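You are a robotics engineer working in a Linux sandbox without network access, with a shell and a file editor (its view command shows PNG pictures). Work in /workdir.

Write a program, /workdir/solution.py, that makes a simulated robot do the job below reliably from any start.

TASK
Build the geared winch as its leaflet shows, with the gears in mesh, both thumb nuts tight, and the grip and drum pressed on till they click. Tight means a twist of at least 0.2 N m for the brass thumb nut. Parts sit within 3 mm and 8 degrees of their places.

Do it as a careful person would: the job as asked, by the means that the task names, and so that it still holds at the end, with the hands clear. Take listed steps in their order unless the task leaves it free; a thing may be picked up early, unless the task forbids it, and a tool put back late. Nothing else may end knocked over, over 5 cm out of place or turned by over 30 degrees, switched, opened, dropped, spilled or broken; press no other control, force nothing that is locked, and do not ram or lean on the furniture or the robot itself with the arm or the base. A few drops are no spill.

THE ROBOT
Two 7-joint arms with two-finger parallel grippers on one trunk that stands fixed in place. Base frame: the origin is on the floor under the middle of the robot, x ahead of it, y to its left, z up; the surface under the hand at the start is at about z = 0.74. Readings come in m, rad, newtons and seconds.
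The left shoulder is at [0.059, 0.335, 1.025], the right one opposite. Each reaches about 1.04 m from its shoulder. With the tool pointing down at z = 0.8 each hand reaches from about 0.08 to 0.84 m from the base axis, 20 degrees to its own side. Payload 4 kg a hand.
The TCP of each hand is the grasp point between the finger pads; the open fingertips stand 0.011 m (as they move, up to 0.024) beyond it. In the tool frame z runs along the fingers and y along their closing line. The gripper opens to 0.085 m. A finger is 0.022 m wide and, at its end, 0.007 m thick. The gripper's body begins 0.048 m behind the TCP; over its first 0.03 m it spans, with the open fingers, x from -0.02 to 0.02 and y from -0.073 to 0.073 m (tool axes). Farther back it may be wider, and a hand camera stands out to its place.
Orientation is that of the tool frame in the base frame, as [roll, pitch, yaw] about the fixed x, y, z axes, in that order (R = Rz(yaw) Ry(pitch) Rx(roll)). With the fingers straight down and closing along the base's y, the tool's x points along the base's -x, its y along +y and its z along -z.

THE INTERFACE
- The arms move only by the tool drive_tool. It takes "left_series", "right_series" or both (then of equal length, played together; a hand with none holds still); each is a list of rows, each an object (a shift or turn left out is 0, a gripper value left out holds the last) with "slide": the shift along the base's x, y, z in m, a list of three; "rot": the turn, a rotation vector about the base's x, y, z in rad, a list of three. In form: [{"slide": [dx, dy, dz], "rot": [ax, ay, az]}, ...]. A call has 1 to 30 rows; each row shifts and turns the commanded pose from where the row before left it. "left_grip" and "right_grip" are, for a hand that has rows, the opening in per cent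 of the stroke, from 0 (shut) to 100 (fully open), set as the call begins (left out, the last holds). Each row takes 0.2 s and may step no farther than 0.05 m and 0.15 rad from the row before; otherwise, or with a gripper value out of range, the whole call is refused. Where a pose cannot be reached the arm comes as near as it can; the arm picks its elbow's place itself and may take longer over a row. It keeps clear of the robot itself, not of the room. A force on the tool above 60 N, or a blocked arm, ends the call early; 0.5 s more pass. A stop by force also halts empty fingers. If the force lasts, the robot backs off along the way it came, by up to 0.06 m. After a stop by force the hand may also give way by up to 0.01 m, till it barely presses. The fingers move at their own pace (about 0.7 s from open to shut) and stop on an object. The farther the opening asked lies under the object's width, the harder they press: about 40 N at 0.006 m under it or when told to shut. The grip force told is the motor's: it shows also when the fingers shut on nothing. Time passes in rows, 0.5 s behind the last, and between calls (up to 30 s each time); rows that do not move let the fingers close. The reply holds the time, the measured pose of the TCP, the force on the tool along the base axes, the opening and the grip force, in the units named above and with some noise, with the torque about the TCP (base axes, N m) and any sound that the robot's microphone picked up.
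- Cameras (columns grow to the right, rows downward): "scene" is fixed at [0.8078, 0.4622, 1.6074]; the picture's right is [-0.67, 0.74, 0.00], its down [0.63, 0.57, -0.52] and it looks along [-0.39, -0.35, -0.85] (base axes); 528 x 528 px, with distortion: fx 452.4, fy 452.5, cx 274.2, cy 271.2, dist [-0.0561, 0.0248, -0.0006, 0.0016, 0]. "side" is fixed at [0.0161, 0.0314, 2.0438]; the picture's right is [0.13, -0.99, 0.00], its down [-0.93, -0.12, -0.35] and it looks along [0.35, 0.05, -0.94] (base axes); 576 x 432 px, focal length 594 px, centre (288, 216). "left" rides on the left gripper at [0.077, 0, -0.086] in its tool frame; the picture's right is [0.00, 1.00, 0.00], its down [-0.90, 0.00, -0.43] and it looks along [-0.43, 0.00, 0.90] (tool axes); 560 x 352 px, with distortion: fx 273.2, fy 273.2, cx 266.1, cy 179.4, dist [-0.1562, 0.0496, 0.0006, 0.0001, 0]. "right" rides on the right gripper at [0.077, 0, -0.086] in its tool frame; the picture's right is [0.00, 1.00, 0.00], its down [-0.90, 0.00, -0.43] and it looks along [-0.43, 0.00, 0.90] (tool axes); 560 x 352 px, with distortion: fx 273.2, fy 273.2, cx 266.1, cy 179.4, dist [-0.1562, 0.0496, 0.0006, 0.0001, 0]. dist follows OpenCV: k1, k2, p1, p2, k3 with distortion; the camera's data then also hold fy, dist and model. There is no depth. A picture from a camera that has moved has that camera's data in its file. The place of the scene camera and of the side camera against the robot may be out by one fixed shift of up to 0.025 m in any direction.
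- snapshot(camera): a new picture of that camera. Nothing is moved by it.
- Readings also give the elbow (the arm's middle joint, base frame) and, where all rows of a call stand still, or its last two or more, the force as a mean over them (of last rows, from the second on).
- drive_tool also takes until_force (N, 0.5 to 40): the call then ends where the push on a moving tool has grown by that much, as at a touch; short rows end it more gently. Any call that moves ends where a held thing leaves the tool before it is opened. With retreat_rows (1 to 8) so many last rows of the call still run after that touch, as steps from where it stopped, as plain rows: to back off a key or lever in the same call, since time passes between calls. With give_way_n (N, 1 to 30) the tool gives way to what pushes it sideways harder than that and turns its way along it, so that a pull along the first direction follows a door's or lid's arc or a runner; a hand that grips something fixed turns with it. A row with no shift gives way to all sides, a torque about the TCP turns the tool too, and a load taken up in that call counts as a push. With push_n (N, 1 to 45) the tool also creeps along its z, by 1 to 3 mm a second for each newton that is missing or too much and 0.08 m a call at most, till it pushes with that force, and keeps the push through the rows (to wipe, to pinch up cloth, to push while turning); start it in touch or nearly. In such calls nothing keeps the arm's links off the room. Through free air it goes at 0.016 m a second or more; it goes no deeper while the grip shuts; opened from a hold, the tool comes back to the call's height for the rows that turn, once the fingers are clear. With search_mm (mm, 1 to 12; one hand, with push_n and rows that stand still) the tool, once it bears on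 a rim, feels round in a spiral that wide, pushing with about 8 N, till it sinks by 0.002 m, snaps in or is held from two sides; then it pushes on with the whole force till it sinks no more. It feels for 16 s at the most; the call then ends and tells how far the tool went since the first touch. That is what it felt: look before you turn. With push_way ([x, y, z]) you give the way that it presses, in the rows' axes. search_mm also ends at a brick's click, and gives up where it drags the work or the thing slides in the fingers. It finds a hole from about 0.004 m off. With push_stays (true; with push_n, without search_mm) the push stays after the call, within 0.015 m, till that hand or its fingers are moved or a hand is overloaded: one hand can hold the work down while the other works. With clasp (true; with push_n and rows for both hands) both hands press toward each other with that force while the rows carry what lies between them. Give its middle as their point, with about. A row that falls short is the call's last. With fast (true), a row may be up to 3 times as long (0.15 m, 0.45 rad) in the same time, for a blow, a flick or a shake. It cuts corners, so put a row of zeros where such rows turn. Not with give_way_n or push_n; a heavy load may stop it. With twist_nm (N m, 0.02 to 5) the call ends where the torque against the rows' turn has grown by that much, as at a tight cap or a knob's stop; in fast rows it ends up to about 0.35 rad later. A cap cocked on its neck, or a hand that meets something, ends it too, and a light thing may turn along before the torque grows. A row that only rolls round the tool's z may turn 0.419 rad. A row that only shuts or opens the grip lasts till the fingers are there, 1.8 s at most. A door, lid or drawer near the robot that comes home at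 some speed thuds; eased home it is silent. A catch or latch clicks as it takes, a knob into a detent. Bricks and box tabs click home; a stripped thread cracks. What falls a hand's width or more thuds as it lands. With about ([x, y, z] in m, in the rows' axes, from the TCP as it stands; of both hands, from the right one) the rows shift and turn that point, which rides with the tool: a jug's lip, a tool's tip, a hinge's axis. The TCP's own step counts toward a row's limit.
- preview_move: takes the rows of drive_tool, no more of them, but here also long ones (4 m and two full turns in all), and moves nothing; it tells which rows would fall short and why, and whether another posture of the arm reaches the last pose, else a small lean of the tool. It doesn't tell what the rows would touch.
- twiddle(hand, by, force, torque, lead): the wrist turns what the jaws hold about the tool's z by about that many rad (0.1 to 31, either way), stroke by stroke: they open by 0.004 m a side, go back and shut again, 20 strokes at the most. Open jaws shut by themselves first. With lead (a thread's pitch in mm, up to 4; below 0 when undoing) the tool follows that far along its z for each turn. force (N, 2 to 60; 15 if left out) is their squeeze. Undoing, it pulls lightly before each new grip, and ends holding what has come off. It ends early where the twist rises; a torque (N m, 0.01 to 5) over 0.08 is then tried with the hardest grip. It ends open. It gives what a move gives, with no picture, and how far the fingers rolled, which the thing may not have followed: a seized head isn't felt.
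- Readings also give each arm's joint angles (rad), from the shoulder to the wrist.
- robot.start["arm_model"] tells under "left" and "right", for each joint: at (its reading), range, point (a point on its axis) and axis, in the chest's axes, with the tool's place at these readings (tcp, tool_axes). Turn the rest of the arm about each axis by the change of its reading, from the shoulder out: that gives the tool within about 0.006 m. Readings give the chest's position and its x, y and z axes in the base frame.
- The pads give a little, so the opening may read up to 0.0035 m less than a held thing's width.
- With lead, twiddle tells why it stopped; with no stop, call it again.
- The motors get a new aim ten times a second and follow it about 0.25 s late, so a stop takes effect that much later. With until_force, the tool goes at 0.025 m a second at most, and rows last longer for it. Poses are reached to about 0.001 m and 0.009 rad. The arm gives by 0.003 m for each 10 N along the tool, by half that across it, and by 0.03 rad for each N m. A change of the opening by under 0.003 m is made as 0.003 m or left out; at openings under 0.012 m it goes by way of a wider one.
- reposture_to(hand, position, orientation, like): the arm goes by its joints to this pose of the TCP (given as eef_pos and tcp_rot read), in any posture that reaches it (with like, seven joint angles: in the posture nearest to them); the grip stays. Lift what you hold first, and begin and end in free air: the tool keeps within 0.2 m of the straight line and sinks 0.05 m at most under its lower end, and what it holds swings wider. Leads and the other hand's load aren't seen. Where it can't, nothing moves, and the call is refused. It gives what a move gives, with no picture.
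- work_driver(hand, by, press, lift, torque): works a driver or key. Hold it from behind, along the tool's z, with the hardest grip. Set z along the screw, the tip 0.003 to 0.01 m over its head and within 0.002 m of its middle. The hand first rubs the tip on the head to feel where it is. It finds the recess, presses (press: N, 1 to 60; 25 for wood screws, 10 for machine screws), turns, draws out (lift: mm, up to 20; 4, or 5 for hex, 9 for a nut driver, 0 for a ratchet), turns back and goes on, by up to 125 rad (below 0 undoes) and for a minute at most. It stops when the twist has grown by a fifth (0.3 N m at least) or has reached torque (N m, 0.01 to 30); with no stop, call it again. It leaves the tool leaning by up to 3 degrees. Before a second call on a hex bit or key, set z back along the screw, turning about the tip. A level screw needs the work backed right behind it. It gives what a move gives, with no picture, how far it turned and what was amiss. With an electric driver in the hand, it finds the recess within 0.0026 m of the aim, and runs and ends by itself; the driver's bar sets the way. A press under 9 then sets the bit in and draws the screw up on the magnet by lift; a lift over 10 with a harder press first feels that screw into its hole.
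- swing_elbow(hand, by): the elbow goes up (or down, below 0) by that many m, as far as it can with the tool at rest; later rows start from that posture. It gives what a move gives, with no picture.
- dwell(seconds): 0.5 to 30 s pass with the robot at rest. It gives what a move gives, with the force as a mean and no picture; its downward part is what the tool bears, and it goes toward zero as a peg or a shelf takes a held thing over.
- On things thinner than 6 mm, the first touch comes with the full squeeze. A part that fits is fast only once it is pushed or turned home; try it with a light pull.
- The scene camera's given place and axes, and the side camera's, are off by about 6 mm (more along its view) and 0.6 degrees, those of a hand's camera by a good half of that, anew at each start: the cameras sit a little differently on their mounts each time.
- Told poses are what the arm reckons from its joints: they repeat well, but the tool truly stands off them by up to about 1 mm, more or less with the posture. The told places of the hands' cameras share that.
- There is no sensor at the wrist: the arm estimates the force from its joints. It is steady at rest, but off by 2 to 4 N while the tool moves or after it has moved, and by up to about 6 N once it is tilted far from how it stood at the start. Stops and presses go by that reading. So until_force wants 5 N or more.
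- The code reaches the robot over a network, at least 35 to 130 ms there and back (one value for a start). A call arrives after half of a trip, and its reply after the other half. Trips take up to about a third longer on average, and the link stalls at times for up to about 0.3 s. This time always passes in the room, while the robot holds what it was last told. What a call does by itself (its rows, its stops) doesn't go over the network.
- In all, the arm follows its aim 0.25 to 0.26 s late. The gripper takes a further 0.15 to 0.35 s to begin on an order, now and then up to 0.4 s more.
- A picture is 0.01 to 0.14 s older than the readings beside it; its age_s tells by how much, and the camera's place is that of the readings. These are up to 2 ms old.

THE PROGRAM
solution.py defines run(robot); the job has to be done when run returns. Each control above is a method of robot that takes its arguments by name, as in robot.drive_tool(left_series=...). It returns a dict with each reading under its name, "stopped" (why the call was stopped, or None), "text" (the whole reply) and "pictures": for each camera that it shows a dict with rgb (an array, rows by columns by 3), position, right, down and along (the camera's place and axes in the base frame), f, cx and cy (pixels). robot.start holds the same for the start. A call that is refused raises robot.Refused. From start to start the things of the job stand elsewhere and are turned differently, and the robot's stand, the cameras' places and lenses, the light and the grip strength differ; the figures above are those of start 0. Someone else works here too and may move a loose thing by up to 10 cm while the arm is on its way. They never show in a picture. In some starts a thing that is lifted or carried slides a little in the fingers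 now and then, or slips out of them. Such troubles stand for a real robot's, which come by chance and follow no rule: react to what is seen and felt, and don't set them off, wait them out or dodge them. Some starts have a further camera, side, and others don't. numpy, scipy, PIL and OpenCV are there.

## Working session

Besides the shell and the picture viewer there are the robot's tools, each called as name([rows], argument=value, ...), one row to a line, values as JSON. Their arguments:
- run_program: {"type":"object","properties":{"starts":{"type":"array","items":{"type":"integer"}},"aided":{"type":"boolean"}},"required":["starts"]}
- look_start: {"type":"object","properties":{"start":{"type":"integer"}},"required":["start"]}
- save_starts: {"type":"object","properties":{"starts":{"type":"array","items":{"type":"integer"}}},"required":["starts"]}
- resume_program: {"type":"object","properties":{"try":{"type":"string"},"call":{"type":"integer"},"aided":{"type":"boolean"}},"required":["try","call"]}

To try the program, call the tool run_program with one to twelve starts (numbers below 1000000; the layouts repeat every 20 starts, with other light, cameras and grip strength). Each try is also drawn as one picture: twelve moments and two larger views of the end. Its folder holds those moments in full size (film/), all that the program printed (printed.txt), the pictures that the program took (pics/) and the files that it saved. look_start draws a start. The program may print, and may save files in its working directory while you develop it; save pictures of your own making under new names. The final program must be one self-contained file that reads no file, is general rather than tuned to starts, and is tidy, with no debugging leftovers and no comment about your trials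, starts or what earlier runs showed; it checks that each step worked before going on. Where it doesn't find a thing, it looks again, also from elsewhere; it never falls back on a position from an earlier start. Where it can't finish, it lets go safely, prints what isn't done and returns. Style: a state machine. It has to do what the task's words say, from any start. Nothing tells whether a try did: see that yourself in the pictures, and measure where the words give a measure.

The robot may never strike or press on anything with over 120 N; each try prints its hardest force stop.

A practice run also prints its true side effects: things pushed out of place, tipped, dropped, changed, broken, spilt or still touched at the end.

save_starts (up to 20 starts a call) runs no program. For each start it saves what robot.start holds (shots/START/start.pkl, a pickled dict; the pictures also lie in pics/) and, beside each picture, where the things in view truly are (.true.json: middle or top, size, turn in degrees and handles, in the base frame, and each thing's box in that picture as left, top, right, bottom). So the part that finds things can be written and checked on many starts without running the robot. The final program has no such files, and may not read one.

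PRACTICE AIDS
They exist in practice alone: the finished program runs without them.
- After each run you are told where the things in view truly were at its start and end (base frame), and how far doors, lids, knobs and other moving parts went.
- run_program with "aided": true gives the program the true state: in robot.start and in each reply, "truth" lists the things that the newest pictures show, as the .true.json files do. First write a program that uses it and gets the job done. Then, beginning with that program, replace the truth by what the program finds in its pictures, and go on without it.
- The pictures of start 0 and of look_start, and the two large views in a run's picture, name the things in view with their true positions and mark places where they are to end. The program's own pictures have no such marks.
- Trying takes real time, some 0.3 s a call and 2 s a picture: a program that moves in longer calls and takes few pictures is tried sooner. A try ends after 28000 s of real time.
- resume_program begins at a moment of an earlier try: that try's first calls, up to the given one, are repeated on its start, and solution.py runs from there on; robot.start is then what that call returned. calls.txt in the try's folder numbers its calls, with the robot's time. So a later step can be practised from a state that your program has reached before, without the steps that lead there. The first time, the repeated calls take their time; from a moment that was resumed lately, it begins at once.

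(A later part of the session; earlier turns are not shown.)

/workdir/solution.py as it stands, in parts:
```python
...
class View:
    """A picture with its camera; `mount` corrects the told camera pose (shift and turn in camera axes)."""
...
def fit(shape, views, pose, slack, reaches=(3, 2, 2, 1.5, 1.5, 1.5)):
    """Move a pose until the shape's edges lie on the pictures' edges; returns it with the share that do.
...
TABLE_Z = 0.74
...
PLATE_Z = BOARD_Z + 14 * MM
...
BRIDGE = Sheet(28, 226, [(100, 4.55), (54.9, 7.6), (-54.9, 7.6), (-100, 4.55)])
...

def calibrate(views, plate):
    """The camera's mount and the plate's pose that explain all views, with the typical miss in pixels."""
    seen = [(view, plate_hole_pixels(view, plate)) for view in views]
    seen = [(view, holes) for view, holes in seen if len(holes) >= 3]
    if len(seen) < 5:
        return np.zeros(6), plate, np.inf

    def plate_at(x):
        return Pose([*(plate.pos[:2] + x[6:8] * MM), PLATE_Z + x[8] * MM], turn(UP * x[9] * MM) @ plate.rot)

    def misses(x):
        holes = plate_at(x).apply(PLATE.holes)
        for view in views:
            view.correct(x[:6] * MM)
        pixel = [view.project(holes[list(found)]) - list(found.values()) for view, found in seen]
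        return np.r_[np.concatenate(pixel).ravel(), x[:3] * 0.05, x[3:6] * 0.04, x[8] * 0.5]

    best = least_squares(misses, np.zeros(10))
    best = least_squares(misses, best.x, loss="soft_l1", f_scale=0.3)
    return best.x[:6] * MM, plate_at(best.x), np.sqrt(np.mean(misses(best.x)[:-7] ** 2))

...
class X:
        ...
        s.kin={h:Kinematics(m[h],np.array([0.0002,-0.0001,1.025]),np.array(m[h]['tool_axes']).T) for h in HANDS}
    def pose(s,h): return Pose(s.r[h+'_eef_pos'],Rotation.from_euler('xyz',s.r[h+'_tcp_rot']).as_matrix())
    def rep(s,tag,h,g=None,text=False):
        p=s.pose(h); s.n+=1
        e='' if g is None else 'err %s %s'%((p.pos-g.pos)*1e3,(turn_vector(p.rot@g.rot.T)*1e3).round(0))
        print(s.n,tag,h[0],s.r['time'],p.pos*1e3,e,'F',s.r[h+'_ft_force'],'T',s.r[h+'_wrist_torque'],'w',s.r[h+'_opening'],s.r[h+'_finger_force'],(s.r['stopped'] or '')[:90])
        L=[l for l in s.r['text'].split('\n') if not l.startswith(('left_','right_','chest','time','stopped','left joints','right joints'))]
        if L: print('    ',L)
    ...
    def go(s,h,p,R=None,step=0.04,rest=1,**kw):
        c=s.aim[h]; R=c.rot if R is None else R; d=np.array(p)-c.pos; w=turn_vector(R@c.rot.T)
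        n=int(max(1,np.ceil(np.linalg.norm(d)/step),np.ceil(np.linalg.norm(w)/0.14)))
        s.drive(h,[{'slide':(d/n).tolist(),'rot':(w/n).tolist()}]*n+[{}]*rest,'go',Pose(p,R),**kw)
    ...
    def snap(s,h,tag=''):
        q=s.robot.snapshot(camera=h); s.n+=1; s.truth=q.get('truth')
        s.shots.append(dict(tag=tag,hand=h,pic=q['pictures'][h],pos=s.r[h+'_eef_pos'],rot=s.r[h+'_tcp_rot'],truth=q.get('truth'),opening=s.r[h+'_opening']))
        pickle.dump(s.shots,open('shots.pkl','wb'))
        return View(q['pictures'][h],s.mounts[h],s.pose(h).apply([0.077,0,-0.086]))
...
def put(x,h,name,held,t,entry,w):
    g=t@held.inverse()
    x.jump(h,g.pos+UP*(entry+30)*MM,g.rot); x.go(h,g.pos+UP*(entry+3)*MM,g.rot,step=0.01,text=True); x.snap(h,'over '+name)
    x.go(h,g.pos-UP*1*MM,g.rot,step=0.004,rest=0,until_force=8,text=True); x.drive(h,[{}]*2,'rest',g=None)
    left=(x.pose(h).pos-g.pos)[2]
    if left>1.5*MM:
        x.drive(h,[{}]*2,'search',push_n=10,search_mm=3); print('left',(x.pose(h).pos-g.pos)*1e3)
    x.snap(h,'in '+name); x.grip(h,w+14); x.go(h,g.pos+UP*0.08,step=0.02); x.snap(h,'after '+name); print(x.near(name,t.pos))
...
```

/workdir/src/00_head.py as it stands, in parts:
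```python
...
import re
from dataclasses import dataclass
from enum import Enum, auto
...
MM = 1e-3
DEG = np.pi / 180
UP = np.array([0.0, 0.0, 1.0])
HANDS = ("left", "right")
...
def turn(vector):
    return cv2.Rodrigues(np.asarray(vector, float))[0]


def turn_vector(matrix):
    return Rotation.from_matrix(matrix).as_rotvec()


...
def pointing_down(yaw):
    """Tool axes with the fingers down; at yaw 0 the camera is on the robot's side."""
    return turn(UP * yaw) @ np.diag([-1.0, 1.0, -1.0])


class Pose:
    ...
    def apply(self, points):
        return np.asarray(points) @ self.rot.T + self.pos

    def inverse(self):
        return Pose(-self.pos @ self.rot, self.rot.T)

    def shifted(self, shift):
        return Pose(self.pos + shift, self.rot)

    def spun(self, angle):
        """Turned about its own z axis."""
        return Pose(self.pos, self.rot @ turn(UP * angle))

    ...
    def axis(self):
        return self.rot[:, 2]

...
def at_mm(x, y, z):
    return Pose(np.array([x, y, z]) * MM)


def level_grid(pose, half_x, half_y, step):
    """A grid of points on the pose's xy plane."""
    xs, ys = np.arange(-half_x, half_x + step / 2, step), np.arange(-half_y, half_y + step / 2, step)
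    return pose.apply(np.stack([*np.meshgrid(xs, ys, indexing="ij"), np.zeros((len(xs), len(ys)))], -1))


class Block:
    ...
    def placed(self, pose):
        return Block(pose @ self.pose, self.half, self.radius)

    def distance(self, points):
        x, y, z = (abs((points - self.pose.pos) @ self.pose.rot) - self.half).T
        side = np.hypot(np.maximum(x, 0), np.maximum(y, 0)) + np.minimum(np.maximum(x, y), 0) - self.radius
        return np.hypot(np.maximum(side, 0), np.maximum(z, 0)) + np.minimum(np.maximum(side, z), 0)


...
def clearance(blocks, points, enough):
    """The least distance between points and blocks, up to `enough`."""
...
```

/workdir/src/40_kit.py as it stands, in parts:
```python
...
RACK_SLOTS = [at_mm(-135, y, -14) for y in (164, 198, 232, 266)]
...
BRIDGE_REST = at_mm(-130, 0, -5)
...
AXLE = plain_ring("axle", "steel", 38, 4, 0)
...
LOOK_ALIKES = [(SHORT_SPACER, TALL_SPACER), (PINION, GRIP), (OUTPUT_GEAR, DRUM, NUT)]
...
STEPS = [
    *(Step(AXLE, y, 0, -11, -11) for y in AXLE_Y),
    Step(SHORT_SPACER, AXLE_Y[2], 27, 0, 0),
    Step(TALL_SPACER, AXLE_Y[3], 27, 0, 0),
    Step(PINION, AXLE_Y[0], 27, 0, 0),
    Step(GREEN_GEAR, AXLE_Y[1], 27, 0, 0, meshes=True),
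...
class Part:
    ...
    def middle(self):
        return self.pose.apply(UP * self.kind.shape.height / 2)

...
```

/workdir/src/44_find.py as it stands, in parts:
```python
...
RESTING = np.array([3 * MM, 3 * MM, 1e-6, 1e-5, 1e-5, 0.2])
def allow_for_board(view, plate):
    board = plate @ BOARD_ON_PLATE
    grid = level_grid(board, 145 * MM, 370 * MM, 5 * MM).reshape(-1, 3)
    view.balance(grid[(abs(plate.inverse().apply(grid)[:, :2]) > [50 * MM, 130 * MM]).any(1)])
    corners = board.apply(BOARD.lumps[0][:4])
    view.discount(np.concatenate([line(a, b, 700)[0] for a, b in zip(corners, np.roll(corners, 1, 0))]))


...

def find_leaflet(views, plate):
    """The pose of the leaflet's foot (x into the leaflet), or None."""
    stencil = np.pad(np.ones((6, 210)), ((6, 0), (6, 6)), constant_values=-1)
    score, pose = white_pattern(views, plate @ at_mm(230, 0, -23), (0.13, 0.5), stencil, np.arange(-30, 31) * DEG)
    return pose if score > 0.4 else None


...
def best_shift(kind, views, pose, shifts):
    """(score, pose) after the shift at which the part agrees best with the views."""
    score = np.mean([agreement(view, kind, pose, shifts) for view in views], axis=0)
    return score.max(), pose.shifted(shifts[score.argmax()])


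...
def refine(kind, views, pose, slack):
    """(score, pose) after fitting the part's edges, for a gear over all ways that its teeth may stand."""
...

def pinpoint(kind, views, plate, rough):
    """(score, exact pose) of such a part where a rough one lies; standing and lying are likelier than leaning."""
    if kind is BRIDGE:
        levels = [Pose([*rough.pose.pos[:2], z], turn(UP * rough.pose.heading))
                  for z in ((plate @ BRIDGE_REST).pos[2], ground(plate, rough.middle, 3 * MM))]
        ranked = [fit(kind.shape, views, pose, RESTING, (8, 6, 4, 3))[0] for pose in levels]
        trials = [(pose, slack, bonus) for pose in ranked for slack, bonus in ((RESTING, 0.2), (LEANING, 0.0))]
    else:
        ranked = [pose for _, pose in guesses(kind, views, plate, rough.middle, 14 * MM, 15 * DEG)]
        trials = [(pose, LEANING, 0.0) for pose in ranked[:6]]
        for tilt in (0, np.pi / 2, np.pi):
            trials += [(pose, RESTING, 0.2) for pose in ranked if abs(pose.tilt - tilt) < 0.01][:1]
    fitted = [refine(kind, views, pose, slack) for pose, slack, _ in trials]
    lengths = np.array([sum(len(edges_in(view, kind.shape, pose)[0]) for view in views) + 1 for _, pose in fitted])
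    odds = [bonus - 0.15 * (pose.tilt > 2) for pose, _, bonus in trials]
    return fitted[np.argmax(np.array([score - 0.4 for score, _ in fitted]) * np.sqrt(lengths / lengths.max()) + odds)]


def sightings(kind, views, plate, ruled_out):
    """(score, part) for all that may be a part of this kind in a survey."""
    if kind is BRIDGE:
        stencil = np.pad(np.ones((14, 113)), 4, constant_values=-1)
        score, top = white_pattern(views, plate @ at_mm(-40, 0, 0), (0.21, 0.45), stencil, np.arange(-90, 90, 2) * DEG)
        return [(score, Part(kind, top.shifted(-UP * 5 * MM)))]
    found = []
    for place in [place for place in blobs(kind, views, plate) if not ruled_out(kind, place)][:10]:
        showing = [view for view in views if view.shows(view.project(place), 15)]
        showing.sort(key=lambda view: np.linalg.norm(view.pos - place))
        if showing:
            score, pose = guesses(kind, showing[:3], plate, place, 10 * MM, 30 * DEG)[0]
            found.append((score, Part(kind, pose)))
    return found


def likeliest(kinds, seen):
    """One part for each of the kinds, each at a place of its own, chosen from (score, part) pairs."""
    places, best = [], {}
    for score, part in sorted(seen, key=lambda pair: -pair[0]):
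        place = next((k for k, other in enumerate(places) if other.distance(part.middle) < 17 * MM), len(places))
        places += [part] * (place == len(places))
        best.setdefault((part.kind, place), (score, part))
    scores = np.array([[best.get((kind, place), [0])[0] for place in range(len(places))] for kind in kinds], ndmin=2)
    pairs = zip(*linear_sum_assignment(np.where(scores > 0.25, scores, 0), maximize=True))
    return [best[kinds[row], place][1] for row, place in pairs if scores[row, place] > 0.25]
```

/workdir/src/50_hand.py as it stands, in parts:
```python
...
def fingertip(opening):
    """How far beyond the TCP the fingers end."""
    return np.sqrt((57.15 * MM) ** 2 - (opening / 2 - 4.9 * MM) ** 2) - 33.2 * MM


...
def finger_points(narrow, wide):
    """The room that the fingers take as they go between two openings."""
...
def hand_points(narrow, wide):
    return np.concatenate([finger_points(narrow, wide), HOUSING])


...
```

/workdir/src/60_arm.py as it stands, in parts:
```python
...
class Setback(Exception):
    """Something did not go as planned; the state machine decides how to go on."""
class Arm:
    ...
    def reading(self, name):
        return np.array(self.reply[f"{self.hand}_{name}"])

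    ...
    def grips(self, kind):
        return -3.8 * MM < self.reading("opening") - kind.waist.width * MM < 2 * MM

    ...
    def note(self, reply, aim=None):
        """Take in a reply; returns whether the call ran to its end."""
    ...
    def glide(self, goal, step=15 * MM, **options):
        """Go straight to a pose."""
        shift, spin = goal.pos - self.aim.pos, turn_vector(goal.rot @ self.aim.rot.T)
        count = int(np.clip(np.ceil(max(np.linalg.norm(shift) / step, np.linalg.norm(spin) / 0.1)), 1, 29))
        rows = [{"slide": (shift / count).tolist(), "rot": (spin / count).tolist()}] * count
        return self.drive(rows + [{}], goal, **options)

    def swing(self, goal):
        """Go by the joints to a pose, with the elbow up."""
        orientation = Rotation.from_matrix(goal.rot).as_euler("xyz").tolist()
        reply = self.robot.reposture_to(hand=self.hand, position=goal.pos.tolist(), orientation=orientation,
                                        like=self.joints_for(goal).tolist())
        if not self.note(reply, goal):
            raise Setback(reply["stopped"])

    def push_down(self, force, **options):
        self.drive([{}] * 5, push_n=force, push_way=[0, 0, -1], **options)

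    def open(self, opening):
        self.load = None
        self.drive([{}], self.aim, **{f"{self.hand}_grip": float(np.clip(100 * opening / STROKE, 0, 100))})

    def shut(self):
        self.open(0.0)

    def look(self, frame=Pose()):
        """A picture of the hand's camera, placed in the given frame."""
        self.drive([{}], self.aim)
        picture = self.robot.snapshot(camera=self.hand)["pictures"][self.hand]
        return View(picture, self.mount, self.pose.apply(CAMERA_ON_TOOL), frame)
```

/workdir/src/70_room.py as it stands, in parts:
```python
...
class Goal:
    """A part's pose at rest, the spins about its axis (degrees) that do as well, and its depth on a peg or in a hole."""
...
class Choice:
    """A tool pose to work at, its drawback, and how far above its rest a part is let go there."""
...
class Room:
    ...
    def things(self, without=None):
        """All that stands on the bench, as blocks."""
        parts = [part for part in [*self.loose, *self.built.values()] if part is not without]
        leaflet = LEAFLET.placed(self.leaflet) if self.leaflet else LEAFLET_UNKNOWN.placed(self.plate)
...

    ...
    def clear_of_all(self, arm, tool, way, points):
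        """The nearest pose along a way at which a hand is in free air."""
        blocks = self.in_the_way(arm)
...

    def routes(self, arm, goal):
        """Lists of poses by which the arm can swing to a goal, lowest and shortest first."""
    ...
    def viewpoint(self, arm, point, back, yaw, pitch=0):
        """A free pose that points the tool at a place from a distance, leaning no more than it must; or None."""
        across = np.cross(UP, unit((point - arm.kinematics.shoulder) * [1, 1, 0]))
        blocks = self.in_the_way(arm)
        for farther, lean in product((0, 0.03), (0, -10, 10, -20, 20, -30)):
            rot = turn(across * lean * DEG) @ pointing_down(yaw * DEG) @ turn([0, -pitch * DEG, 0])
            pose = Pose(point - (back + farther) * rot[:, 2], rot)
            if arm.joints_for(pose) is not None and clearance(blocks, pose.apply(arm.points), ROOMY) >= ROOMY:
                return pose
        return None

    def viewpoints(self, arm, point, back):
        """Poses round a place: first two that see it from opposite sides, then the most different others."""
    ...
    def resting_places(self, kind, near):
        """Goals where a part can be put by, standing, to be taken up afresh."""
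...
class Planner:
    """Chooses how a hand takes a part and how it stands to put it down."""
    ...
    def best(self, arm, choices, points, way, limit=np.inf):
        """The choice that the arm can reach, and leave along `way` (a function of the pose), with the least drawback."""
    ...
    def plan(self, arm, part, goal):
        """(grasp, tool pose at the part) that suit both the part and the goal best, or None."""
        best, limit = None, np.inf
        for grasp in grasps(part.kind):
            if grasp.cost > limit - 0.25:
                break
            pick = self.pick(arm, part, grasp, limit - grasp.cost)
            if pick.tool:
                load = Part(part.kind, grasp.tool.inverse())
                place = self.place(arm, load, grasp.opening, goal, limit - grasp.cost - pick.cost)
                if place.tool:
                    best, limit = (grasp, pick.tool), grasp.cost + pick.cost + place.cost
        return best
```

```bash
cd /workdir; python - <<'E'
p='src/60_arm.py'; s=open(p).read()
s=s.replace('''    def look(self, frame=Pose()):
        """A picture of the hand's camera, placed in the given frame."""''','''    def look(self, in_tool=False):
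        """A picture of the hand's camera, placed in the base frame or in the tool's axes."""''')
s=s.replace('self.pose.apply(CAMERA_ON_TOOL), frame)','self.pose.apply(CAMERA_ON_TOOL), self.pose if in_tool else Pose())')
open(p,'w').write(s)
p='src/70_room.py'; s=open(p).read()
s=s.replace('turn([0, -pitch * DEG, 0])','turn([0, pitch * DEG, 0])')
s=s.replace('load = Part(part.kind, grasp.tool.inverse())','load = Part(part.kind, grasp.tool.inverse().spun(-part.kind.waist.ways[0] * DEG))')
open(p,'w').write(s)
p='src/00_head.py'; s=open(p).read()
s=s.replace('from dataclasses','from collections import Counter\nfrom dataclasses')
open(p,'w').write(s)
E
cat > src/46_check.py <<'E'


def find_on_peg(step, views, seat):
    """(score, pose) of a step's part at whatever height it sits above its seat."""
    heights = np.arange(step.home - step.rest - 1, step.entry - step.rest + 2) * MM
    spread = level_grid(Pose(), 1.6 * MM, 1.6 * MM, 0.8 * MM).reshape(-1, 3)
    _, pose = best_shift(step.kind, views, seat, np.concatenate([spread + UP * height for height in heights]))
    return refine(step.kind, views, pose, np.array([MM, MM, MM, 0.01, 0.01, 0.2]))


def find_in_hand(load, view):
    """(match, pose in the tool's axes) of a held part."""
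    pose, match = fit(load.kind.shape, [view], load.pose, [2 * MM, 0.3 * MM, 0.2 * MM, 0.002, 0.002, 0.002])
    return match, pose
E
cat > src/80_machine.py <<'E'


# ---------------------------------------------------------------- the state machine

SETBACKS_PER_STEP = 10
FEEL = 8  # N: the push that ends a guarded move
NUT_TORQUE = 0.35
NUT_LEAD = 1.25


class State(Enum):
    ORIENT = auto()
    CALIBRATE = auto()
    SURVEY = auto()
    LOCATE = auto()
    PICK = auto()
    CARRY = auto()
    LOWER = auto()
    INSPECT = auto()
    SCREW = auto()
    PRESS = auto()
    NEXT = auto()
    RECOVER = auto()
    FINISH = auto()
    END = auto()


class Builder:
    """Each state is the method of its name, and returns the next state."""

    def __init__(self, robot):
        self.robot = robot
        self.arms = [Arm(robot, hand) for hand in HANDS]
        self.arm = self.arms[0]
        self.room = Room(self.arms)
        self.todo = list(STEPS)
        self.surveys = 0
        self.part = None  # the loose part to be picked
        self.opening = STROKE  # the opening with which the fingers come and go
        self.goal = None  # where the held part is to be let go
        self.target = None  # its exact pose then
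        self.begin_step()

    def begin_step(self):
        self.setbacks = 0
        self.decoys = []  # places where the step's part was looked for in vain
        self.put_by = False  # whether the held part is to be put down and taken up afresh
        self.fastened = False

    def run(self):
        state = State.ORIENT
        while state is not State.END:
            try:
                state = getattr(self, state.name.lower())()
            except (Setback, self.robot.Refused) as trouble:
                print(f"{state.name}: {trouble}")
                self.setbacks += 1
                state = State.RECOVER if self.setbacks <= SETBACKS_PER_STEP else State.FINISH

    # -------------------------------------------------------------- moves that several states make

    @property
    def step(self):
        return self.todo[0]

    def travel(self, goal):
        for stops in self.room.routes(self.arm, goal):
            try:
                for stop in stops:
                    self.arm.swing(stop)
                return
            except self.robot.Refused:
                continue
        raise Setback(f"the {self.arm.hand} arm has no free way")

    def park(self):
        if np.linalg.norm(self.arm.pose.pos - self.arm.home.pos) > 5 * MM:
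            self.travel(self.arm.home)

    def use(self, arm):
        """Work with this arm, the other one parked."""
        self.arm = next(other for other in self.arms if other is not arm)
        self.park()
        self.arm = arm

    def withdraw(self, way=UP):
        """Go straight into free air, far enough for the fingers to open."""
        points = np.concatenate([self.arm.points, finger_points(0.0, STROKE)])
        self.arm.glide(self.room.clear_of_all(self.arm, self.arm.aim, way, points))

    def look_from(self, poses):
        if self.arm.reading("opening") < STROKE - 3 * MM:
            self.arm.open(STROKE)
        views = []
        for pose in filter(None, poses):
            self.travel(pose)
            views.append(self.arm.look())
            allow_for_board(views[-1], self.room.plate)
        return views

    def seat(self):
        """The step's goal; a wheel is turned so that its gaps meet the teeth of the gear before it."""
        step, plate, heading = self.step, self.arm.plate, 0.0
        if step.meshes:
            heading = -(self.room.built[STEPS[STEPS.index(step) - 1]].pose.heading - plate.heading) / 2
        return Goal((plate @ at_mm(0, step.y, step.rest)).spun(heading), range(0, 360, 180 if step.kind is BRIDGE else 15),
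                    (step.entry - step.rest) * MM)

    def stand_over(self, point, opening):
        """Bring the fingertips, pointing down, into free air above a point; returns the pose that has them on it."""
        tools = [Pose(point + UP * fingertip(opening), pointing_down(yaw * DEG)) for yaw in range(0, 360, 30)]
        choices = [Choice(tool, 0.2 * abs(tool.rot[0, 0] - 1)) for tool in tools]
        planner = Planner(self.room, self.room.built[self.step])
        tool = planner.best(self.arm, choices, hand_points(opening, opening), lambda tool: UP).tool
        if tool is None:
            raise Setback(f"the hand can't stand over the {self.step.kind.name}")
        self.arm.open(opening)
        self.travel(self.room.clear_of_all(self.arm, tool, UP, self.arm.points))
        return tool

    # -------------------------------------------------------------- getting to know the bench

    def orient(self):
        """Find the base plate: in the first pictures, or else from above the bench."""
        def views():
            yield from (View(self.robot.start["pictures"][hand]) for hand in HANDS if not self.setbacks)
            for arm, y in product(self.arms, (0.1, -0.1)):
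                self.use(arm)
                yield from self.look_from([Pose([0.46, y * arm.side, 0.98], pointing_down(arm.side * 90 * DEG))])

        plate = next(filter(None, map(find_plate, views())), None)
        if plate is None:
            raise Setback("the base plate is not to be seen")
        self.room.plate = Pose([*plate.pos[:2], PLATE_Z], turn(UP * plate.heading))
        return State.CALIBRATE

    def calibrate(self):
        """Measure how each camera sits on its hand, and where the plate is, from the plate's holes."""
        shots = [(30, 0.16, 180, 0), (30, 0.09, 180, 0), (80, 0.09, 180, 0), (-30, 0.09, 180, 20),
                 (30, 0.09, 90, 0), (0, 0.09, 270, 0), (0, 0.09, 270, -25)]
        for arm in self.arms:
            self.use(arm)
            views = self.look_from([self.room.viewpoint(arm, self.room.plate.apply([-20 * MM, y * MM * arm.side, 0]),
                                                        back, yaw * arm.side, pitch) for y, back, yaw, pitch in shots])
            mount, plate, miss = calibrate(views, self.room.plate)
            if miss > 0.6:
                raise Setback(f"the {arm.hand} camera's pictures of the plate don't agree")
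            arm.mount, arm.plate = mount, plate
        self.room.plate = Pose([*np.mean([arm.plate.pos[:2] for arm in self.arms], 0), PLATE_Z], plate.rot)
        self.room.loose = [Part(AXLE, self.room.plate @ slot) for slot in RACK_SLOTS]
        self.room.loose.append(Part(BRIDGE, self.room.plate @ BRIDGE_REST))
        return State.SURVEY

    def survey(self):
        """Find the leaflet and the loose parts, each time from other places."""
        room, views = self.room, []
        x, skew = ((-30, 0), (-80, 20), (10, -20))[self.surveys % 3]
        self.surveys += 1
        for arm in sorted(self.arms, key=lambda arm: arm is not self.arm):
            self.use(arm)
            views += self.look_from([room.viewpoint(arm, room.plate.apply([x * MM, y * MM * arm.side, 0]), 0.2,
                                                    (yaw + skew) * arm.side)
                                     for y, yaw in ((110, 270), (330, 270), (330, 90), (110, 90))])
        room.leaflet = find_leaflet(views, room.plate) or room.leaflet
        room.loose = [part for part in room.loose if part.kind in (AXLE, BRIDGE)]
        wanted = Counter(step.kind for step in self.todo) - Counter(part.kind for part in room.loose)
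        seen = [sighting for kind in wanted for sighting in sightings(kind, views, room.plate, self.ruled_out)]
        room.loose += likeliest(list(wanted.elements()), seen)
        if self.setbacks % 4 == 3:
            self.decoys.clear()
        return State.LOCATE

    def ruled_out(self, kind, place):
        known = [part for part in [*self.room.built.values(), *self.room.loose] if part.kind.colour == kind.colour]
        blocks = [self.room.things()[0], *(block.placed(part.pose) for part in known for block in part.kind.shape.blocks)]
        column = place + np.outer(np.arange(0, 60, 10), UP * MM)
        return (clearance(blocks, column, 1) < 4 * MM
                or kind is self.step.kind and any(np.linalg.norm((place - d)[:2]) < 15 * MM for d in self.decoys))

    # -------------------------------------------------------------- one part

    def locate(self):
        """Look closely at the step's part."""
        room, kind = self.room, self.step.kind
        rough = min((part for part in room.loose if part.kind is kind), default=None,
                    key=lambda part: part.distance(self.seat().pose.pos))
        if rough is None:
            raise Setback(f"no {kind.name} is to be seen")
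        self.use(min(self.arms, key=lambda arm: rough.distance(arm.kinematics.shoulder) - 0.06 * (arm is self.arm)))
        poses = room.viewpoints(self.arm, rough.middle, 0.09)
        if len(poses) < 2:
            raise Setback(f"the {kind.name} is out of reach")
        views = self.look_from(poses[:2])
        score, pose = identify(rough, views, room.plate, {step.kind for step in self.todo})
        if 0.25 < score < 0.6 and kind is not AXLE or pose.tilt > 2 * DEG and score > 0.25:
            views += self.look_from(poses[2:])
            score, pose = identify(Part(kind, pose), views, room.plate, {step.kind for step in self.todo})
        if score < (0.3 if kind is AXLE else 0.5):
            room.loose.remove(rough)
            self.decoys.append(rough.middle)
            raise Setback(f"the {kind.name} is not where it was")
        rough.pose, self.part = pose, rough
        return State.PICK

    def choose_grasp(self):
        """A grasp that serves the seat, or else one with which the part can be put by."""
        planner = Planner(self.room, self.part)
        for goal in [self.seat(), *self.room.resting_places(self.part.kind, self.part.middle)]:
            for arm in sorted(self.arms, key=lambda arm: arm is not self.arm):
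                if plan := planner.plan(arm, self.part, goal):
                    return arm, *plan
        raise Setback(f"there is no way to take the {self.part.kind.name}")

    def pick(self):
        part = self.part
        arm, grasp, tool = self.choose_grasp()
        self.use(arm)
        self.opening = grasp.opening
        arm.open(self.opening)
        self.travel(self.room.clear_of_all(arm, tool, -tool.axis, arm.points))
        arm.glide(tool, 5 * MM, until_force=FEEL)
        if np.linalg.norm(arm.pose.pos - tool.pos) > 2.5 * MM:
            self.withdraw(-tool.axis)
            raise Setback(f"the fingers met something at the {part.kind.name}")
        arm.shut()
        if not arm.grips(part.kind):
            raise Setback(f"the fingers did not get the {part.kind.name}")
        held = Pose(arm.pose.pos, tool.rot).inverse() @ part.pose
        if held.axis[2] > 0:
            held = held @ Pose(UP * part.kind.shape.height, turn([np.pi, 0, 0]))
        self.room.loose.remove(part)
        arm.load = Part(part.kind, Pose(held.pos * [1, 0, 1], held.rot))
        self.withdraw()
        return State.CARRY

    def carry(self):
        """Bring the part over its seat, or over a free place, and see how it sits in the fingers."""
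        arm, load, planner = self.arm, self.arm.load, Planner(self.room)
        goals = [self.seat()] * (not self.put_by) + self.room.resting_places(load.kind, arm.pose.pos)
        for goal in goals:
            place = planner.place(arm, load, self.opening, goal)
            if place.tool:
                break
        else:
            raise Setback(f"there is no way to put the {load.kind.name} down")
        self.put_by = self.put_by or goal is not goals[0]
        self.goal, self.target = goal, place.tool @ load.pose
        self.travel(self.room.clear_of_all(arm, place.tool.shifted(UP * (goal.depth - place.drop)), UP, arm.points))
        match, pose = find_in_hand(load, arm.look(in_tool=True))
        if match > 0.25:
            load.pose = pose
        return State.LOWER

    def lower(self):
        """Let the part down onto its peg or into its hole, feeling for the way where it sticks, and let go."""
        arm, kind = self.arm, self.arm.load.kind
        tool = self.target @ arm.load.pose.inverse()
        travel = self.goal.pose.pos[2] + self.goal.depth - self.target.pos[2]
        twists = [0.012, -0.012] if kind is BRIDGE else [4 * DEG, -4 * DEG, 7.5 * DEG] * self.step.meshes
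        arm.glide(tool.shifted(UP * (travel + 3 * MM)), 5 * MM, until_force=FEEL)
        for attempt in range(6):
            arm.glide(tool.shifted(-UP * MM), 2.5 * MM, until_force=FEEL)
            short = arm.pose.pos[2] - tool.pos[2]
            if short < 1.5 * MM or not self.goal.depth:
                break
            if attempt == 0 and short > travel - 3 * MM:
                arm.push_down(10, search_mm=4)
                tool = Pose([*arm.pose.pos[:2], tool.pos[2]], tool.rot)
            elif twists:
                tool = self.target.spun(twists.pop(0)) @ arm.load.pose.inverse()
                arm.glide(tool.shifted(UP * (short + 2 * MM)))
            else:
                break
            if arm.pose.pos[2] - tool.pos[2] < 1.5 * MM:
                break
        part = Part(kind, arm.pose @ arm.load.pose)
        if arm.pose.pos[2] - tool.pos[2] > max(travel - 3 * MM, 1.5 * MM) and self.goal.depth:
            raise Setback(f"the {kind.name} does not go on")
        arm.open(self.opening)
        if self.put_by:
            self.room.loose.append(Part(kind, Pose(self.goal.pose.pos, part.pose.rot)))
            self.put_by = False
            self.withdraw()
            return State.LOCATE
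        self.room.built[self.step] = part
        self.withdraw()
        return State.INSPECT

    def inspect(self):
        """See that the part sits where it belongs."""
        step, room = self.step, self.room
        part = room.built[step]
        seat = Pose(self.seat().pose.pos, turn(UP * part.pose.heading))
        views = self.look_from(room.viewpoints(self.arm, Part(step.kind, seat).middle, 0.09)[:2])
        score, part.pose = find_on_peg(step, views, seat)
        height = (part.pose.pos[2] - self.arm.plate.pos[2]) / MM
        if score < 0.2:
            del room.built[step]
            raise Setback(f"the {step.kind.name} is not on its seat")
        if step.fastening and not self.fastened:
            return State[step.fastening.upper()]
        if height > step.home + 2.5:
            raise Setback(f"the {step.kind.name} sits too high")
        return State.NEXT

    def screw(self):
        """Run the nut down until a further turn at full torque no longer moves it."""
        arm, step = self.arm, self.step
        stud = self.room.built[step].pose.pos
        tool = self.stand_over(np.array([*stud[:2], arm.plate.pos[2] + (step.home + 5) * MM]), 38 * MM)
        for _ in range(7):
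            arm.glide(Pose(tool.pos, arm.aim.rot), 5 * MM, until_force=FEEL)
            reply = self.robot.twiddle(hand=arm.hand, by=31, force=20, torque=NUT_TORQUE, lead=NUT_LEAD)
            arm.note(reply)
            rolled = re.search(r"fingers rolled: (-?[\d.]+)", reply["text"])
            if "torque" in (reply["stopped"] or "") and rolled and float(rolled[1]) < 0.3:
                self.fastened = True
                self.withdraw()
                return State.INSPECT
        raise Setback("the thumb nut does not come tight")

    def press(self):
        """Press on the part with shut fingers, harder and harder, until it clicks."""
        arm, part = self.arm, self.room.built[self.step]
        tool = self.stand_over(part.pose.apply(UP * part.kind.shape.height), 0.0)
        clicks = arm.clicks
        arm.glide(tool.shifted(-UP * 3 * MM), 2.5 * MM, until_force=6)
        for force in (18, 27, 36, 45):
            arm.push_down(force)
            if arm.clicks > clicks:
                self.fastened = True
                self.withdraw()
                return State.INSPECT
        raise Setback(f"the {part.kind.name} does not click")

    def next(self):
        self.todo.pop(0)
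        self.begin_step()
        return State.LOCATE if self.todo else State.FINISH

    # -------------------------------------------------------------- setbacks and the end

    def recover(self):
        """Get the hand clear and take up the work at the right place."""
        arm = self.arm
        if self.arms[-1].plate is None:
            return State.ORIENT
        if not arm.load and arm.reading("opening") < self.opening - 3 * MM:
            arm.open(self.opening)
        self.withdraw()
        if arm.load:
            self.put_by = True
            return State.CARRY
        if self.step in self.room.built:
            return State.INSPECT
        return State.SURVEY if len(self.room.loose) < len(self.todo) else State.LOCATE

    def finish(self):
        """Put down whatever is held, take the hands away and tell what is left."""
        try:
            if self.arm.load:
                self.arm.glide(Pose([*self.arm.aim.pos[:2], TABLE_Z], self.arm.aim.rot), 5 * MM, until_force=FEEL)
                self.arm.open(self.opening)
            self.withdraw()
            self.park()
        except (Setback, self.robot.Refused) as trouble:
            print(f"FINISH: {trouble}")
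        print("Not done: " + ", ".join(step.kind.name for step in self.todo) if self.todo else "The winch is built.")
        return State.END


def run(robot):
    Builder(robot).run()
E
python - <<'E'
p='/workdir/src/44_find.py'; s=open(p).read()
s=s.replace('''def sightings(kind''','''def identify(rough, views, plate, wanted):
    """(score, exact pose) of a part; the score is 0 where another of the wanted kinds fits the pictures better."""
    kind = rough.kind
    if kind is AXLE and any(rough.distance((plate @ slot).pos) < 5 * MM for slot in RACK_SLOTS):
        return refine(kind, views, rough.pose, RESTING)
    score, pose = pinpoint(kind, views, plate, rough)
    rivals = [rival for group in LOOK_ALIKES if kind in group for rival in group if rival in wanted - {kind}]
    return score * all(pinpoint(rival, views, plate, rough)[0] < score for rival in rivals), pose


def sightings(kind''')
open(p,'w').write(s)
E
cat > devwrap.py <<'E'


# ======== DEV WRAPPER
import pickle as _pk, builtins as _bi, time as _tm, traceback as _tb
_log=open('log.txt','w'); np.set_printoptions(precision=1,suppress=True,linewidth=220)
def _L(*a): _bi.print(*a,file=_log,flush=True)
def print(*a): _L('!!',_D.n,*a); _bi.print(_D.n,*a)
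class _D: n=0; shots=[]; state=''; B=None; truth=None; snaps={}
class _Proxy:
    def __init__(s,r): s._r=r; s.start=r.start; s.Refused=r.Refused
    def __getattr__(s,name):
        def call(**k):
            _D.n+=1
            try: r=getattr(s._r,name)(**k)
            except s.Refused as e: _L('  ',_D.n,name,'REFUSED',str(e)[:200]); raise
            h=k.get('hand') or k.get('camera') or ('left' if 'left_series' in k else 'right')
            if name=='snapshot':
                a=[a for a in _D.B.arms if a.hand==h][0]; _D.truth=r.get('truth'); p=dict(r['pictures'][h])
                _D.shots.append(dict(n=_D.n,tag='%s %d %s'%(_D.state,17-len(_D.B.todo),_D.B.step.kind.name),hand=h,pic=p,pos=a.reading('eef_pos'),rot=a.reading('tcp_rot'),truth=_D.truth,mount=a.mount,plate=(_D.B.room.plate.pos,_D.B.room.plate.rot),aplate=a.plate and (a.plate.pos,a.plate.rot),load=a.load and (a.load.pose.pos,a.load.pose.rot)))
                return r
            ex=[l for l in r['text'].split('\n') if not l.startswith(('left_','right_','chest','time','stopped','left joints','right joints'))]
            o={a:b for a,b in k.items() if a in('until_force','push_n','search_mm','left_grip','right_grip')}
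            if r['stopped'] or ex or 'until_force' in o or 'push_n' in o or k.get(h+'_grip')==0:
                _L('  ',_D.n,name[:5],h[0],'t%.0f'%r['time'],np.array(r[h+'_eef_pos'])*1e3,'F',np.array(r[h+'_ft_force']),'w%.1f'%(r[h+'_opening']*1e3),*['%s=%.0f'%(a[:5],b) for a,b in o.items()],(r['stopped'] or '').replace('the force on the tool changed by as much as was asked','FELT')[:110],*ex)
            return r
        return call
def _tr(kind,p):
    T=[t for t in _D.truth or [] if kind.name.split()[-1] in t['name'] and (kind.name.split()[0] in t['name'])]
    if not T: return ''
    t=min(T,key=lambda t:np.linalg.norm(np.array(t['centre'])-p)); return 'err %s tilt %s'%((p-t['centre'])*1e3,t['tilt'])
def _spy(name,fmt):
    f=globals()[name]
    def g(*a,**k):
        t=_tm.process_time(); r=f(*a,**k); _L('    %s %.1fs'%(name,_tm.process_time()-t),fmt(a,r)); return r
    globals()[name]=g
def _pp(k,p): return '%s tilt %.0f hd %.1f %s'%(Part(k,p).middle*1e3,p.tilt/DEG,p.heading/DEG,_tr(k,Part(k,p).middle))
_spy('calibrate',lambda a,r:'%d views %s %s hd %.1f rms %.2f'%(len(a[0]),r[0]*1e3,r[1].pos*1e3,r[1].heading*1e3,r[2]))
_spy('pinpoint',lambda a,r:'%s %.2f %s'%(a[0].name,r[0],_pp(a[0],r[1])))
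_spy('identify',lambda a,r:'%s %d views %.2f %s'%(a[0].kind.name,len(a[1]),r[0],_pp(a[0].kind,r[1]) if a[0].kind is AXLE else ''))
_spy('likeliest',lambda a,r:'; '.join('%s %s'%(p.kind.name[:6],(p.middle[:2]*1e3).round()) for p in r)+' of %d'%len(a[0]))
_spy('find_leaflet',lambda a,r:r and '%s %.0f'%(r.pos*1e3,r.heading/DEG))
_spy('find_on_peg',lambda a,r:'%.2f d %s %s'%(r[0],(r[1].pos-a[2].pos)*1e3,_pp(a[0].kind,r[1])))
_spy('find_in_hand',lambda a,r:'%.2f d %s %s | was %s'%(r[0],(r[1].pos-a[0].pose.pos)*1e3,turn_vector(r[1].rot@a[0].pose.rot.T)/DEG,_pp(a[0].kind,_D.B.arm.pose@a[0].pose)))
_plan=Planner.plan
def _plan2(s,arm,part,goal):
    t=_tm.process_time(); r=_plan(s,arm,part,goal)
    _L('    plan %.1fs'%(_tm.process_time()-t),arm.hand,r and 'lean %.0f tip %s open %.0f cost %.2f tooltilt %.0f'%(180-r[0].tool.tilt/DEG,r[0].tool.apply(UP*fingertip(part.kind.waist.width*MM))*1e3,r[0].opening*1e3,r[0].cost,180-r[1].tilt/DEG)); return r
Planner.plan=_plan2
def _hook(name):
    f=getattr(Builder,name)
    def g(s):
        _D.state=name
        if name in('locate','survey','recover','screw','press','finish'):
            _L(_D.n,name.upper(),17-len(s.todo),s.todo[0].kind.name if s.todo else '','t%.0f cpu%.0f'%(s.arm.reply['time'],_tm.process_time()))
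        r=f(s)
        if name=='lower': _L('    lower end',(s.room.built[s.step].pose.pos-s.goal.pose.pos)*1e3 if s.step in s.room.built else 'put by')
        return r
    setattr(Builder,name,g)
for _s in State:
    if _s is not State.END: _hook(_s.name.lower())
def run(robot):
    _D.B=Builder(_Proxy(robot))
    try: _D.B.run()
    except Exception: _L(_tb.format_exc()); _bi.print(_tb.format_exc()[-600:])
    finally: _pk.dump(_D.shots,open('shots.pkl','wb'))
E
cat > mk.sh <<'E'
#!/bin/bash
# mk.sh [dev|extra files]
cd /workdir; if [ -z "$1" ]; then cat src/*.py > solution.py; else cat src/*.py "$@" > solution.py; fi; cd /tmp && python -c "exec(open('/workdir/solution.py').read())"; python -m pyflakes /workdir/solution.py 2>/dev/null | head
E
./mk.sh devwrap.py; wc -l solution.py
```

```text
1575 solution.py
```

run_program(starts=[0,7,16], aided=true)

```text
start 0: the program ran to its end; ended at 621 s after 292 calls; force stops 0; side effects: none; picture: runs/011_start0/film.png
truly, at the start (base frame, m): steel axle middle [0.41, 0.381, 0.768], turned -90.0 degrees; steel axle middle [0.41, 0.347, 0.768], turned -90.0 degrees; steel axle middle [0.41, 0.313, 0.768], turned -90.0 degrees; steel axle middle [0.41, 0.279, 0.768], turned -90.0 degrees; short spacer middle [0.439, 0.475, 0.753], turned 92.0 degrees; tall spacer middle [0.529, 0.305, 0.758], turned -94.0 degrees; red drive pinion middle [0.635, 0.001, 0.774], turned 75.0 degrees; green double gear middle [0.571, -0.133, 0.757], turned 103.0 degrees; blue double gear middle [0.428, -0.079, 0.757], turned -61.0 degrees; yellow output gear middle [0.501, -0.24, 0.765], turned -114.0 degrees; bridge pillar middle [0.724, 0.387, 0.754], turned 171.0 degrees; bridge pillar middle [0.648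, 0.068, 0.763], turned 56.0 degrees; winch bridge middle [0.415, 0.115, 0.761], turned -90.0 degrees; brass thumb nut middle [0.372, 0.175, 0.755], turned 160.0 degrees; brass thumb nut middle [0.593, 0.287, 0.755], turned -178.0 degrees; red drive grip middle [0.409, -0.21, 0.757], turned 78.0 degrees
truly, at the end (base frame, m): steel axle middle [0.545, 0.059, 0.771], turned -90.0 degrees; steel axle middle [0.545, 0.096, 0.771], turned -90.0 degrees; steel axle middle [0.545, 0.133, 0.771], turned -90.0 degrees; steel axle middle [0.545, 0.169, 0.771], turned -90.0 degrees; short spacer middle [0.545, 0.096, 0.767], turned 92.0 degrees; tall spacer middle [0.545, 0.06, 0.772], turned 87.0 degrees; red drive pinion middle [0.635, 0.001, 0.774], turned 75.0 degrees; green double gear middle [0.571, -0.133, 0.757], turned 103.0 degrees; blue double gear middle [0.428, -0.079, 0.757], turned -61.0 degrees; yellow output gear middle [0.501, -0.24, 0.765], turned -114.0 degrees; bridge pillar middle [0.724, 0.387, 0.754], turned 171.0 degrees; bridge pillar middle [0.648, 0.068, 0.763], turned 56.0 degrees; winch bridge middle [0.415, 0.115, 0.761], turned -90.0 degrees; brass thumb nut middle [0.372, 0.175, 0.755], turned 160.0 degrees; brass thumb nut middle [0.593, 0.287, 0.755], turned -178.0 degrees; red drive grip middle [0.409, -0.21, 0.757], turned 78.0 degrees
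220 INSPECT: the tall spacer sits too high
227 INSPECT: the tall spacer sits too high
234 INSPECT: the tall spacer sits too high
241 INSPECT: the tall spacer sits too high
248 INSPECT: the tall spacer sits too high
255 INSPECT: the tall spacer sits too high
262 INSPECT: the tall spacer sits too high
269 INSPECT: the tall spacer sits too high
276 INSPECT: the tall spacer sits too high
283 INSPECT: the tall spacer sits too high
290 INSPECT: the tall spacer sits too high
292 Not done: tall spacer, red pinion, green double gear, blue double gear, yellow output gear, pillar, pillar, bridge, thumb nut, thumb nut, red grip, drum

start 7: the program ran to its end; ended at 2062 s after 699 calls; force stops 0; side effects: none; picture: runs/011_start7/film.png
truly, at the start (base frame, m): steel axle middle [0.36, 0.231, 0.768], turned -90.0 degrees; steel axle middle [0.36, 0.197, 0.768], turned -90.0 degrees; steel axle middle [0.36, 0.163, 0.768], turned -90.0 degrees; steel axle middle [0.36, 0.129, 0.768], turned -90.0 degrees; short spacer middle [0.405, 0.134, 0.753], turned 29.0 degrees; tall spacer middle [0.407, 0.362, 0.748], turned -180.0 degrees; red drive pinion middle [0.518, -0.338, 0.774], turned 122.0 degrees; green double gear middle [0.59, -0.299, 0.757], turned -56.0 degrees; blue double gear middle [0.377, -0.215, 0.757], turned 81.0 degrees; yellow output gear middle [0.289, -0.27, 0.764], turned 158.0 degrees; bridge pillar middle [0.588, 0.325, 0.763], turned -165.0 degrees; bridge pillar middle [0.6, 0.275, 0.763], turned -80.0 degrees; winch bridge middle [0.365, -0.035, 0.761], turned -90.0 degrees; brass thumb nut middle [0.478, 0.111, 0.755], turned -109.0 degrees; brass thumb nut middle [0.595, 0.204, 0.755], turned -174.0 degrees; red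 drive grip middle [0.303, -0.09, 0.757], turned -102.0 degrees
truly, at the end (base frame, m): short spacer middle [0.495, -0.054, 0.767], turned -78.0 degrees; tall spacer middle [0.495, -0.09, 0.772], turned 35.0 degrees; red drive pinion middle [0.495, 0.02, 0.788], turned 93.0 degrees; green double gear middle [0.495, -0.017, 0.771], turned -45.0 degrees; blue double gear middle [0.495, -0.054, 0.78], turned 67.0 degrees; yellow output gear middle [0.495, -0.09, 0.797], turned 71.0 degrees; bridge pillar middle [0.495, -0.135, 0.777], turned -164.0 degrees; winch bridge middle [0.495, -0.035, 0.795], turned 90.0 degrees; brass thumb nut middle [0.496, 0.065, 0.805], turned -126.0 degrees; brass thumb nut middle [0.495, -0.135, 0.805], turned 172.0 degrees; red drive grip middle [0.495, 0.02, 0.813], turned -117.0 degrees; yellow winding drum middle [0.495, -0.09, 0.816], turned -50.0 degrees
240 PICK: the fingers did not get the red pinion
249 LOCATE: the red pinion is not where it was
395 CARRY: the part has left the fingers
488 INSPECT: the pillar sits too high
495 INSPECT: the pillar sits too high
699 The winch is built.

start 16: the program ran to its end; ended at 472 s after 217 calls; force stops 0; side effects: none; picture: runs/011_start16/film.png
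truly, at the start (base frame, m): steel axle middle [0.31, 0.281, 0.768], turned -90.0 degrees; steel axle middle [0.31, 0.247, 0.768], turned -90.0 degrees; steel axle middle [0.31, 0.213, 0.768], turned -90.0 degrees; steel axle middle [0.31, 0.179, 0.768], turned -90.0 degrees; short spacer middle [0.231, 0.291, 0.748], turned 94.0 degrees; tall spacer middle [0.364, 0.049, 0.758], turned 153.0 degrees; red drive pinion middle [0.493, -0.299, 0.774], turned 8.0 degrees; green double gear middle [0.576, -0.296, 0.753], turned 28.0 degrees; blue double gear middle [0.247, 0.006, 0.757], turned 152.0 degrees; yellow output gear middle [0.411, -0.3, 0.765], turned 93.0 degrees; bridge pillar middle [0.532, 0.241, 0.763], turned -55.0 degrees; bridge pillar middle [0.55, 0.147, 0.763], turned 116.0 degrees; winch bridge middle [0.315, 0.015, 0.761], turned -90.0 degrees; brass thumb nut middle [0.238, 0.161, 0.751], turned 140.0 degrees; brass thumb nut middle [0.497, 0.173, 0.755], turned -51.0 degrees; red drive grip middle [0.355, -0.173, 0.757], turned 59.0 degrees
truly, at the end (base frame, m): steel axle middle [0.445, -0.04, 0.771], turned -89.0 degrees; steel axle middle [0.445, -0.004, 0.771], turned -67.0 degrees; steel axle middle [0.445, 0.033, 0.771], turned -90.0 degrees; steel axle middle [0.445, 0.069, 0.771], turned -90.0 degrees; short spacer middle [0.445, 0.007, 0.771], turned -2.0 degrees; tall spacer middle [0.364, 0.049, 0.758], turned 153.0 degrees; red drive pinion middle [0.493, -0.299, 0.774], turned 8.0 degrees; green double gear middle [0.576, -0.296, 0.753], turned 28.0 degrees; blue double gear middle [0.247, 0.006, 0.757], turned 152.0 degrees; yellow output gear middle [0.411, -0.3, 0.765], turned 93.0 degrees; bridge pillar middle [0.532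, 0.241, 0.763], turned -55.0 degrees; bridge pillar middle [0.55, 0.147, 0.763], turned 116.0 degrees; winch bridge middle [0.315, 0.015, 0.761], turned -90.0 degrees; brass thumb nut middle [0.238, 0.161, 0.751], turned 141.0 degrees; brass thumb nut middle [0.497, 0.173, 0.755], turned -51.0 degrees; red drive grip middle [0.355, -0.173, 0.757], turned 59.0 degrees
203 LOWER: the short spacer does not go on
204 CARRY: there is no way to put the short spacer down
205 CARRY: there is no way to put the short spacer down
206 CARRY: there is no way to put the short spacer down
207 CARRY: there is no way to put the short spacer down
208 CARRY: there is no way to put the short spacer down
209 CARRY: there is no way to put the short spacer down
210 CARRY: there is no way to put the short spacer down
211 CARRY: there is no way to put the short spacer down
212 CARRY: there is no way to put the short spacer down
213 CARRY: there is no way to put the short spacer down
217 Not done: short spacer, tall spacer, red pinion, green double gear, blue double gear, yellow output gear, pillar, pillar, bridge, thumb nut, thumb nut, red grip, drum
```

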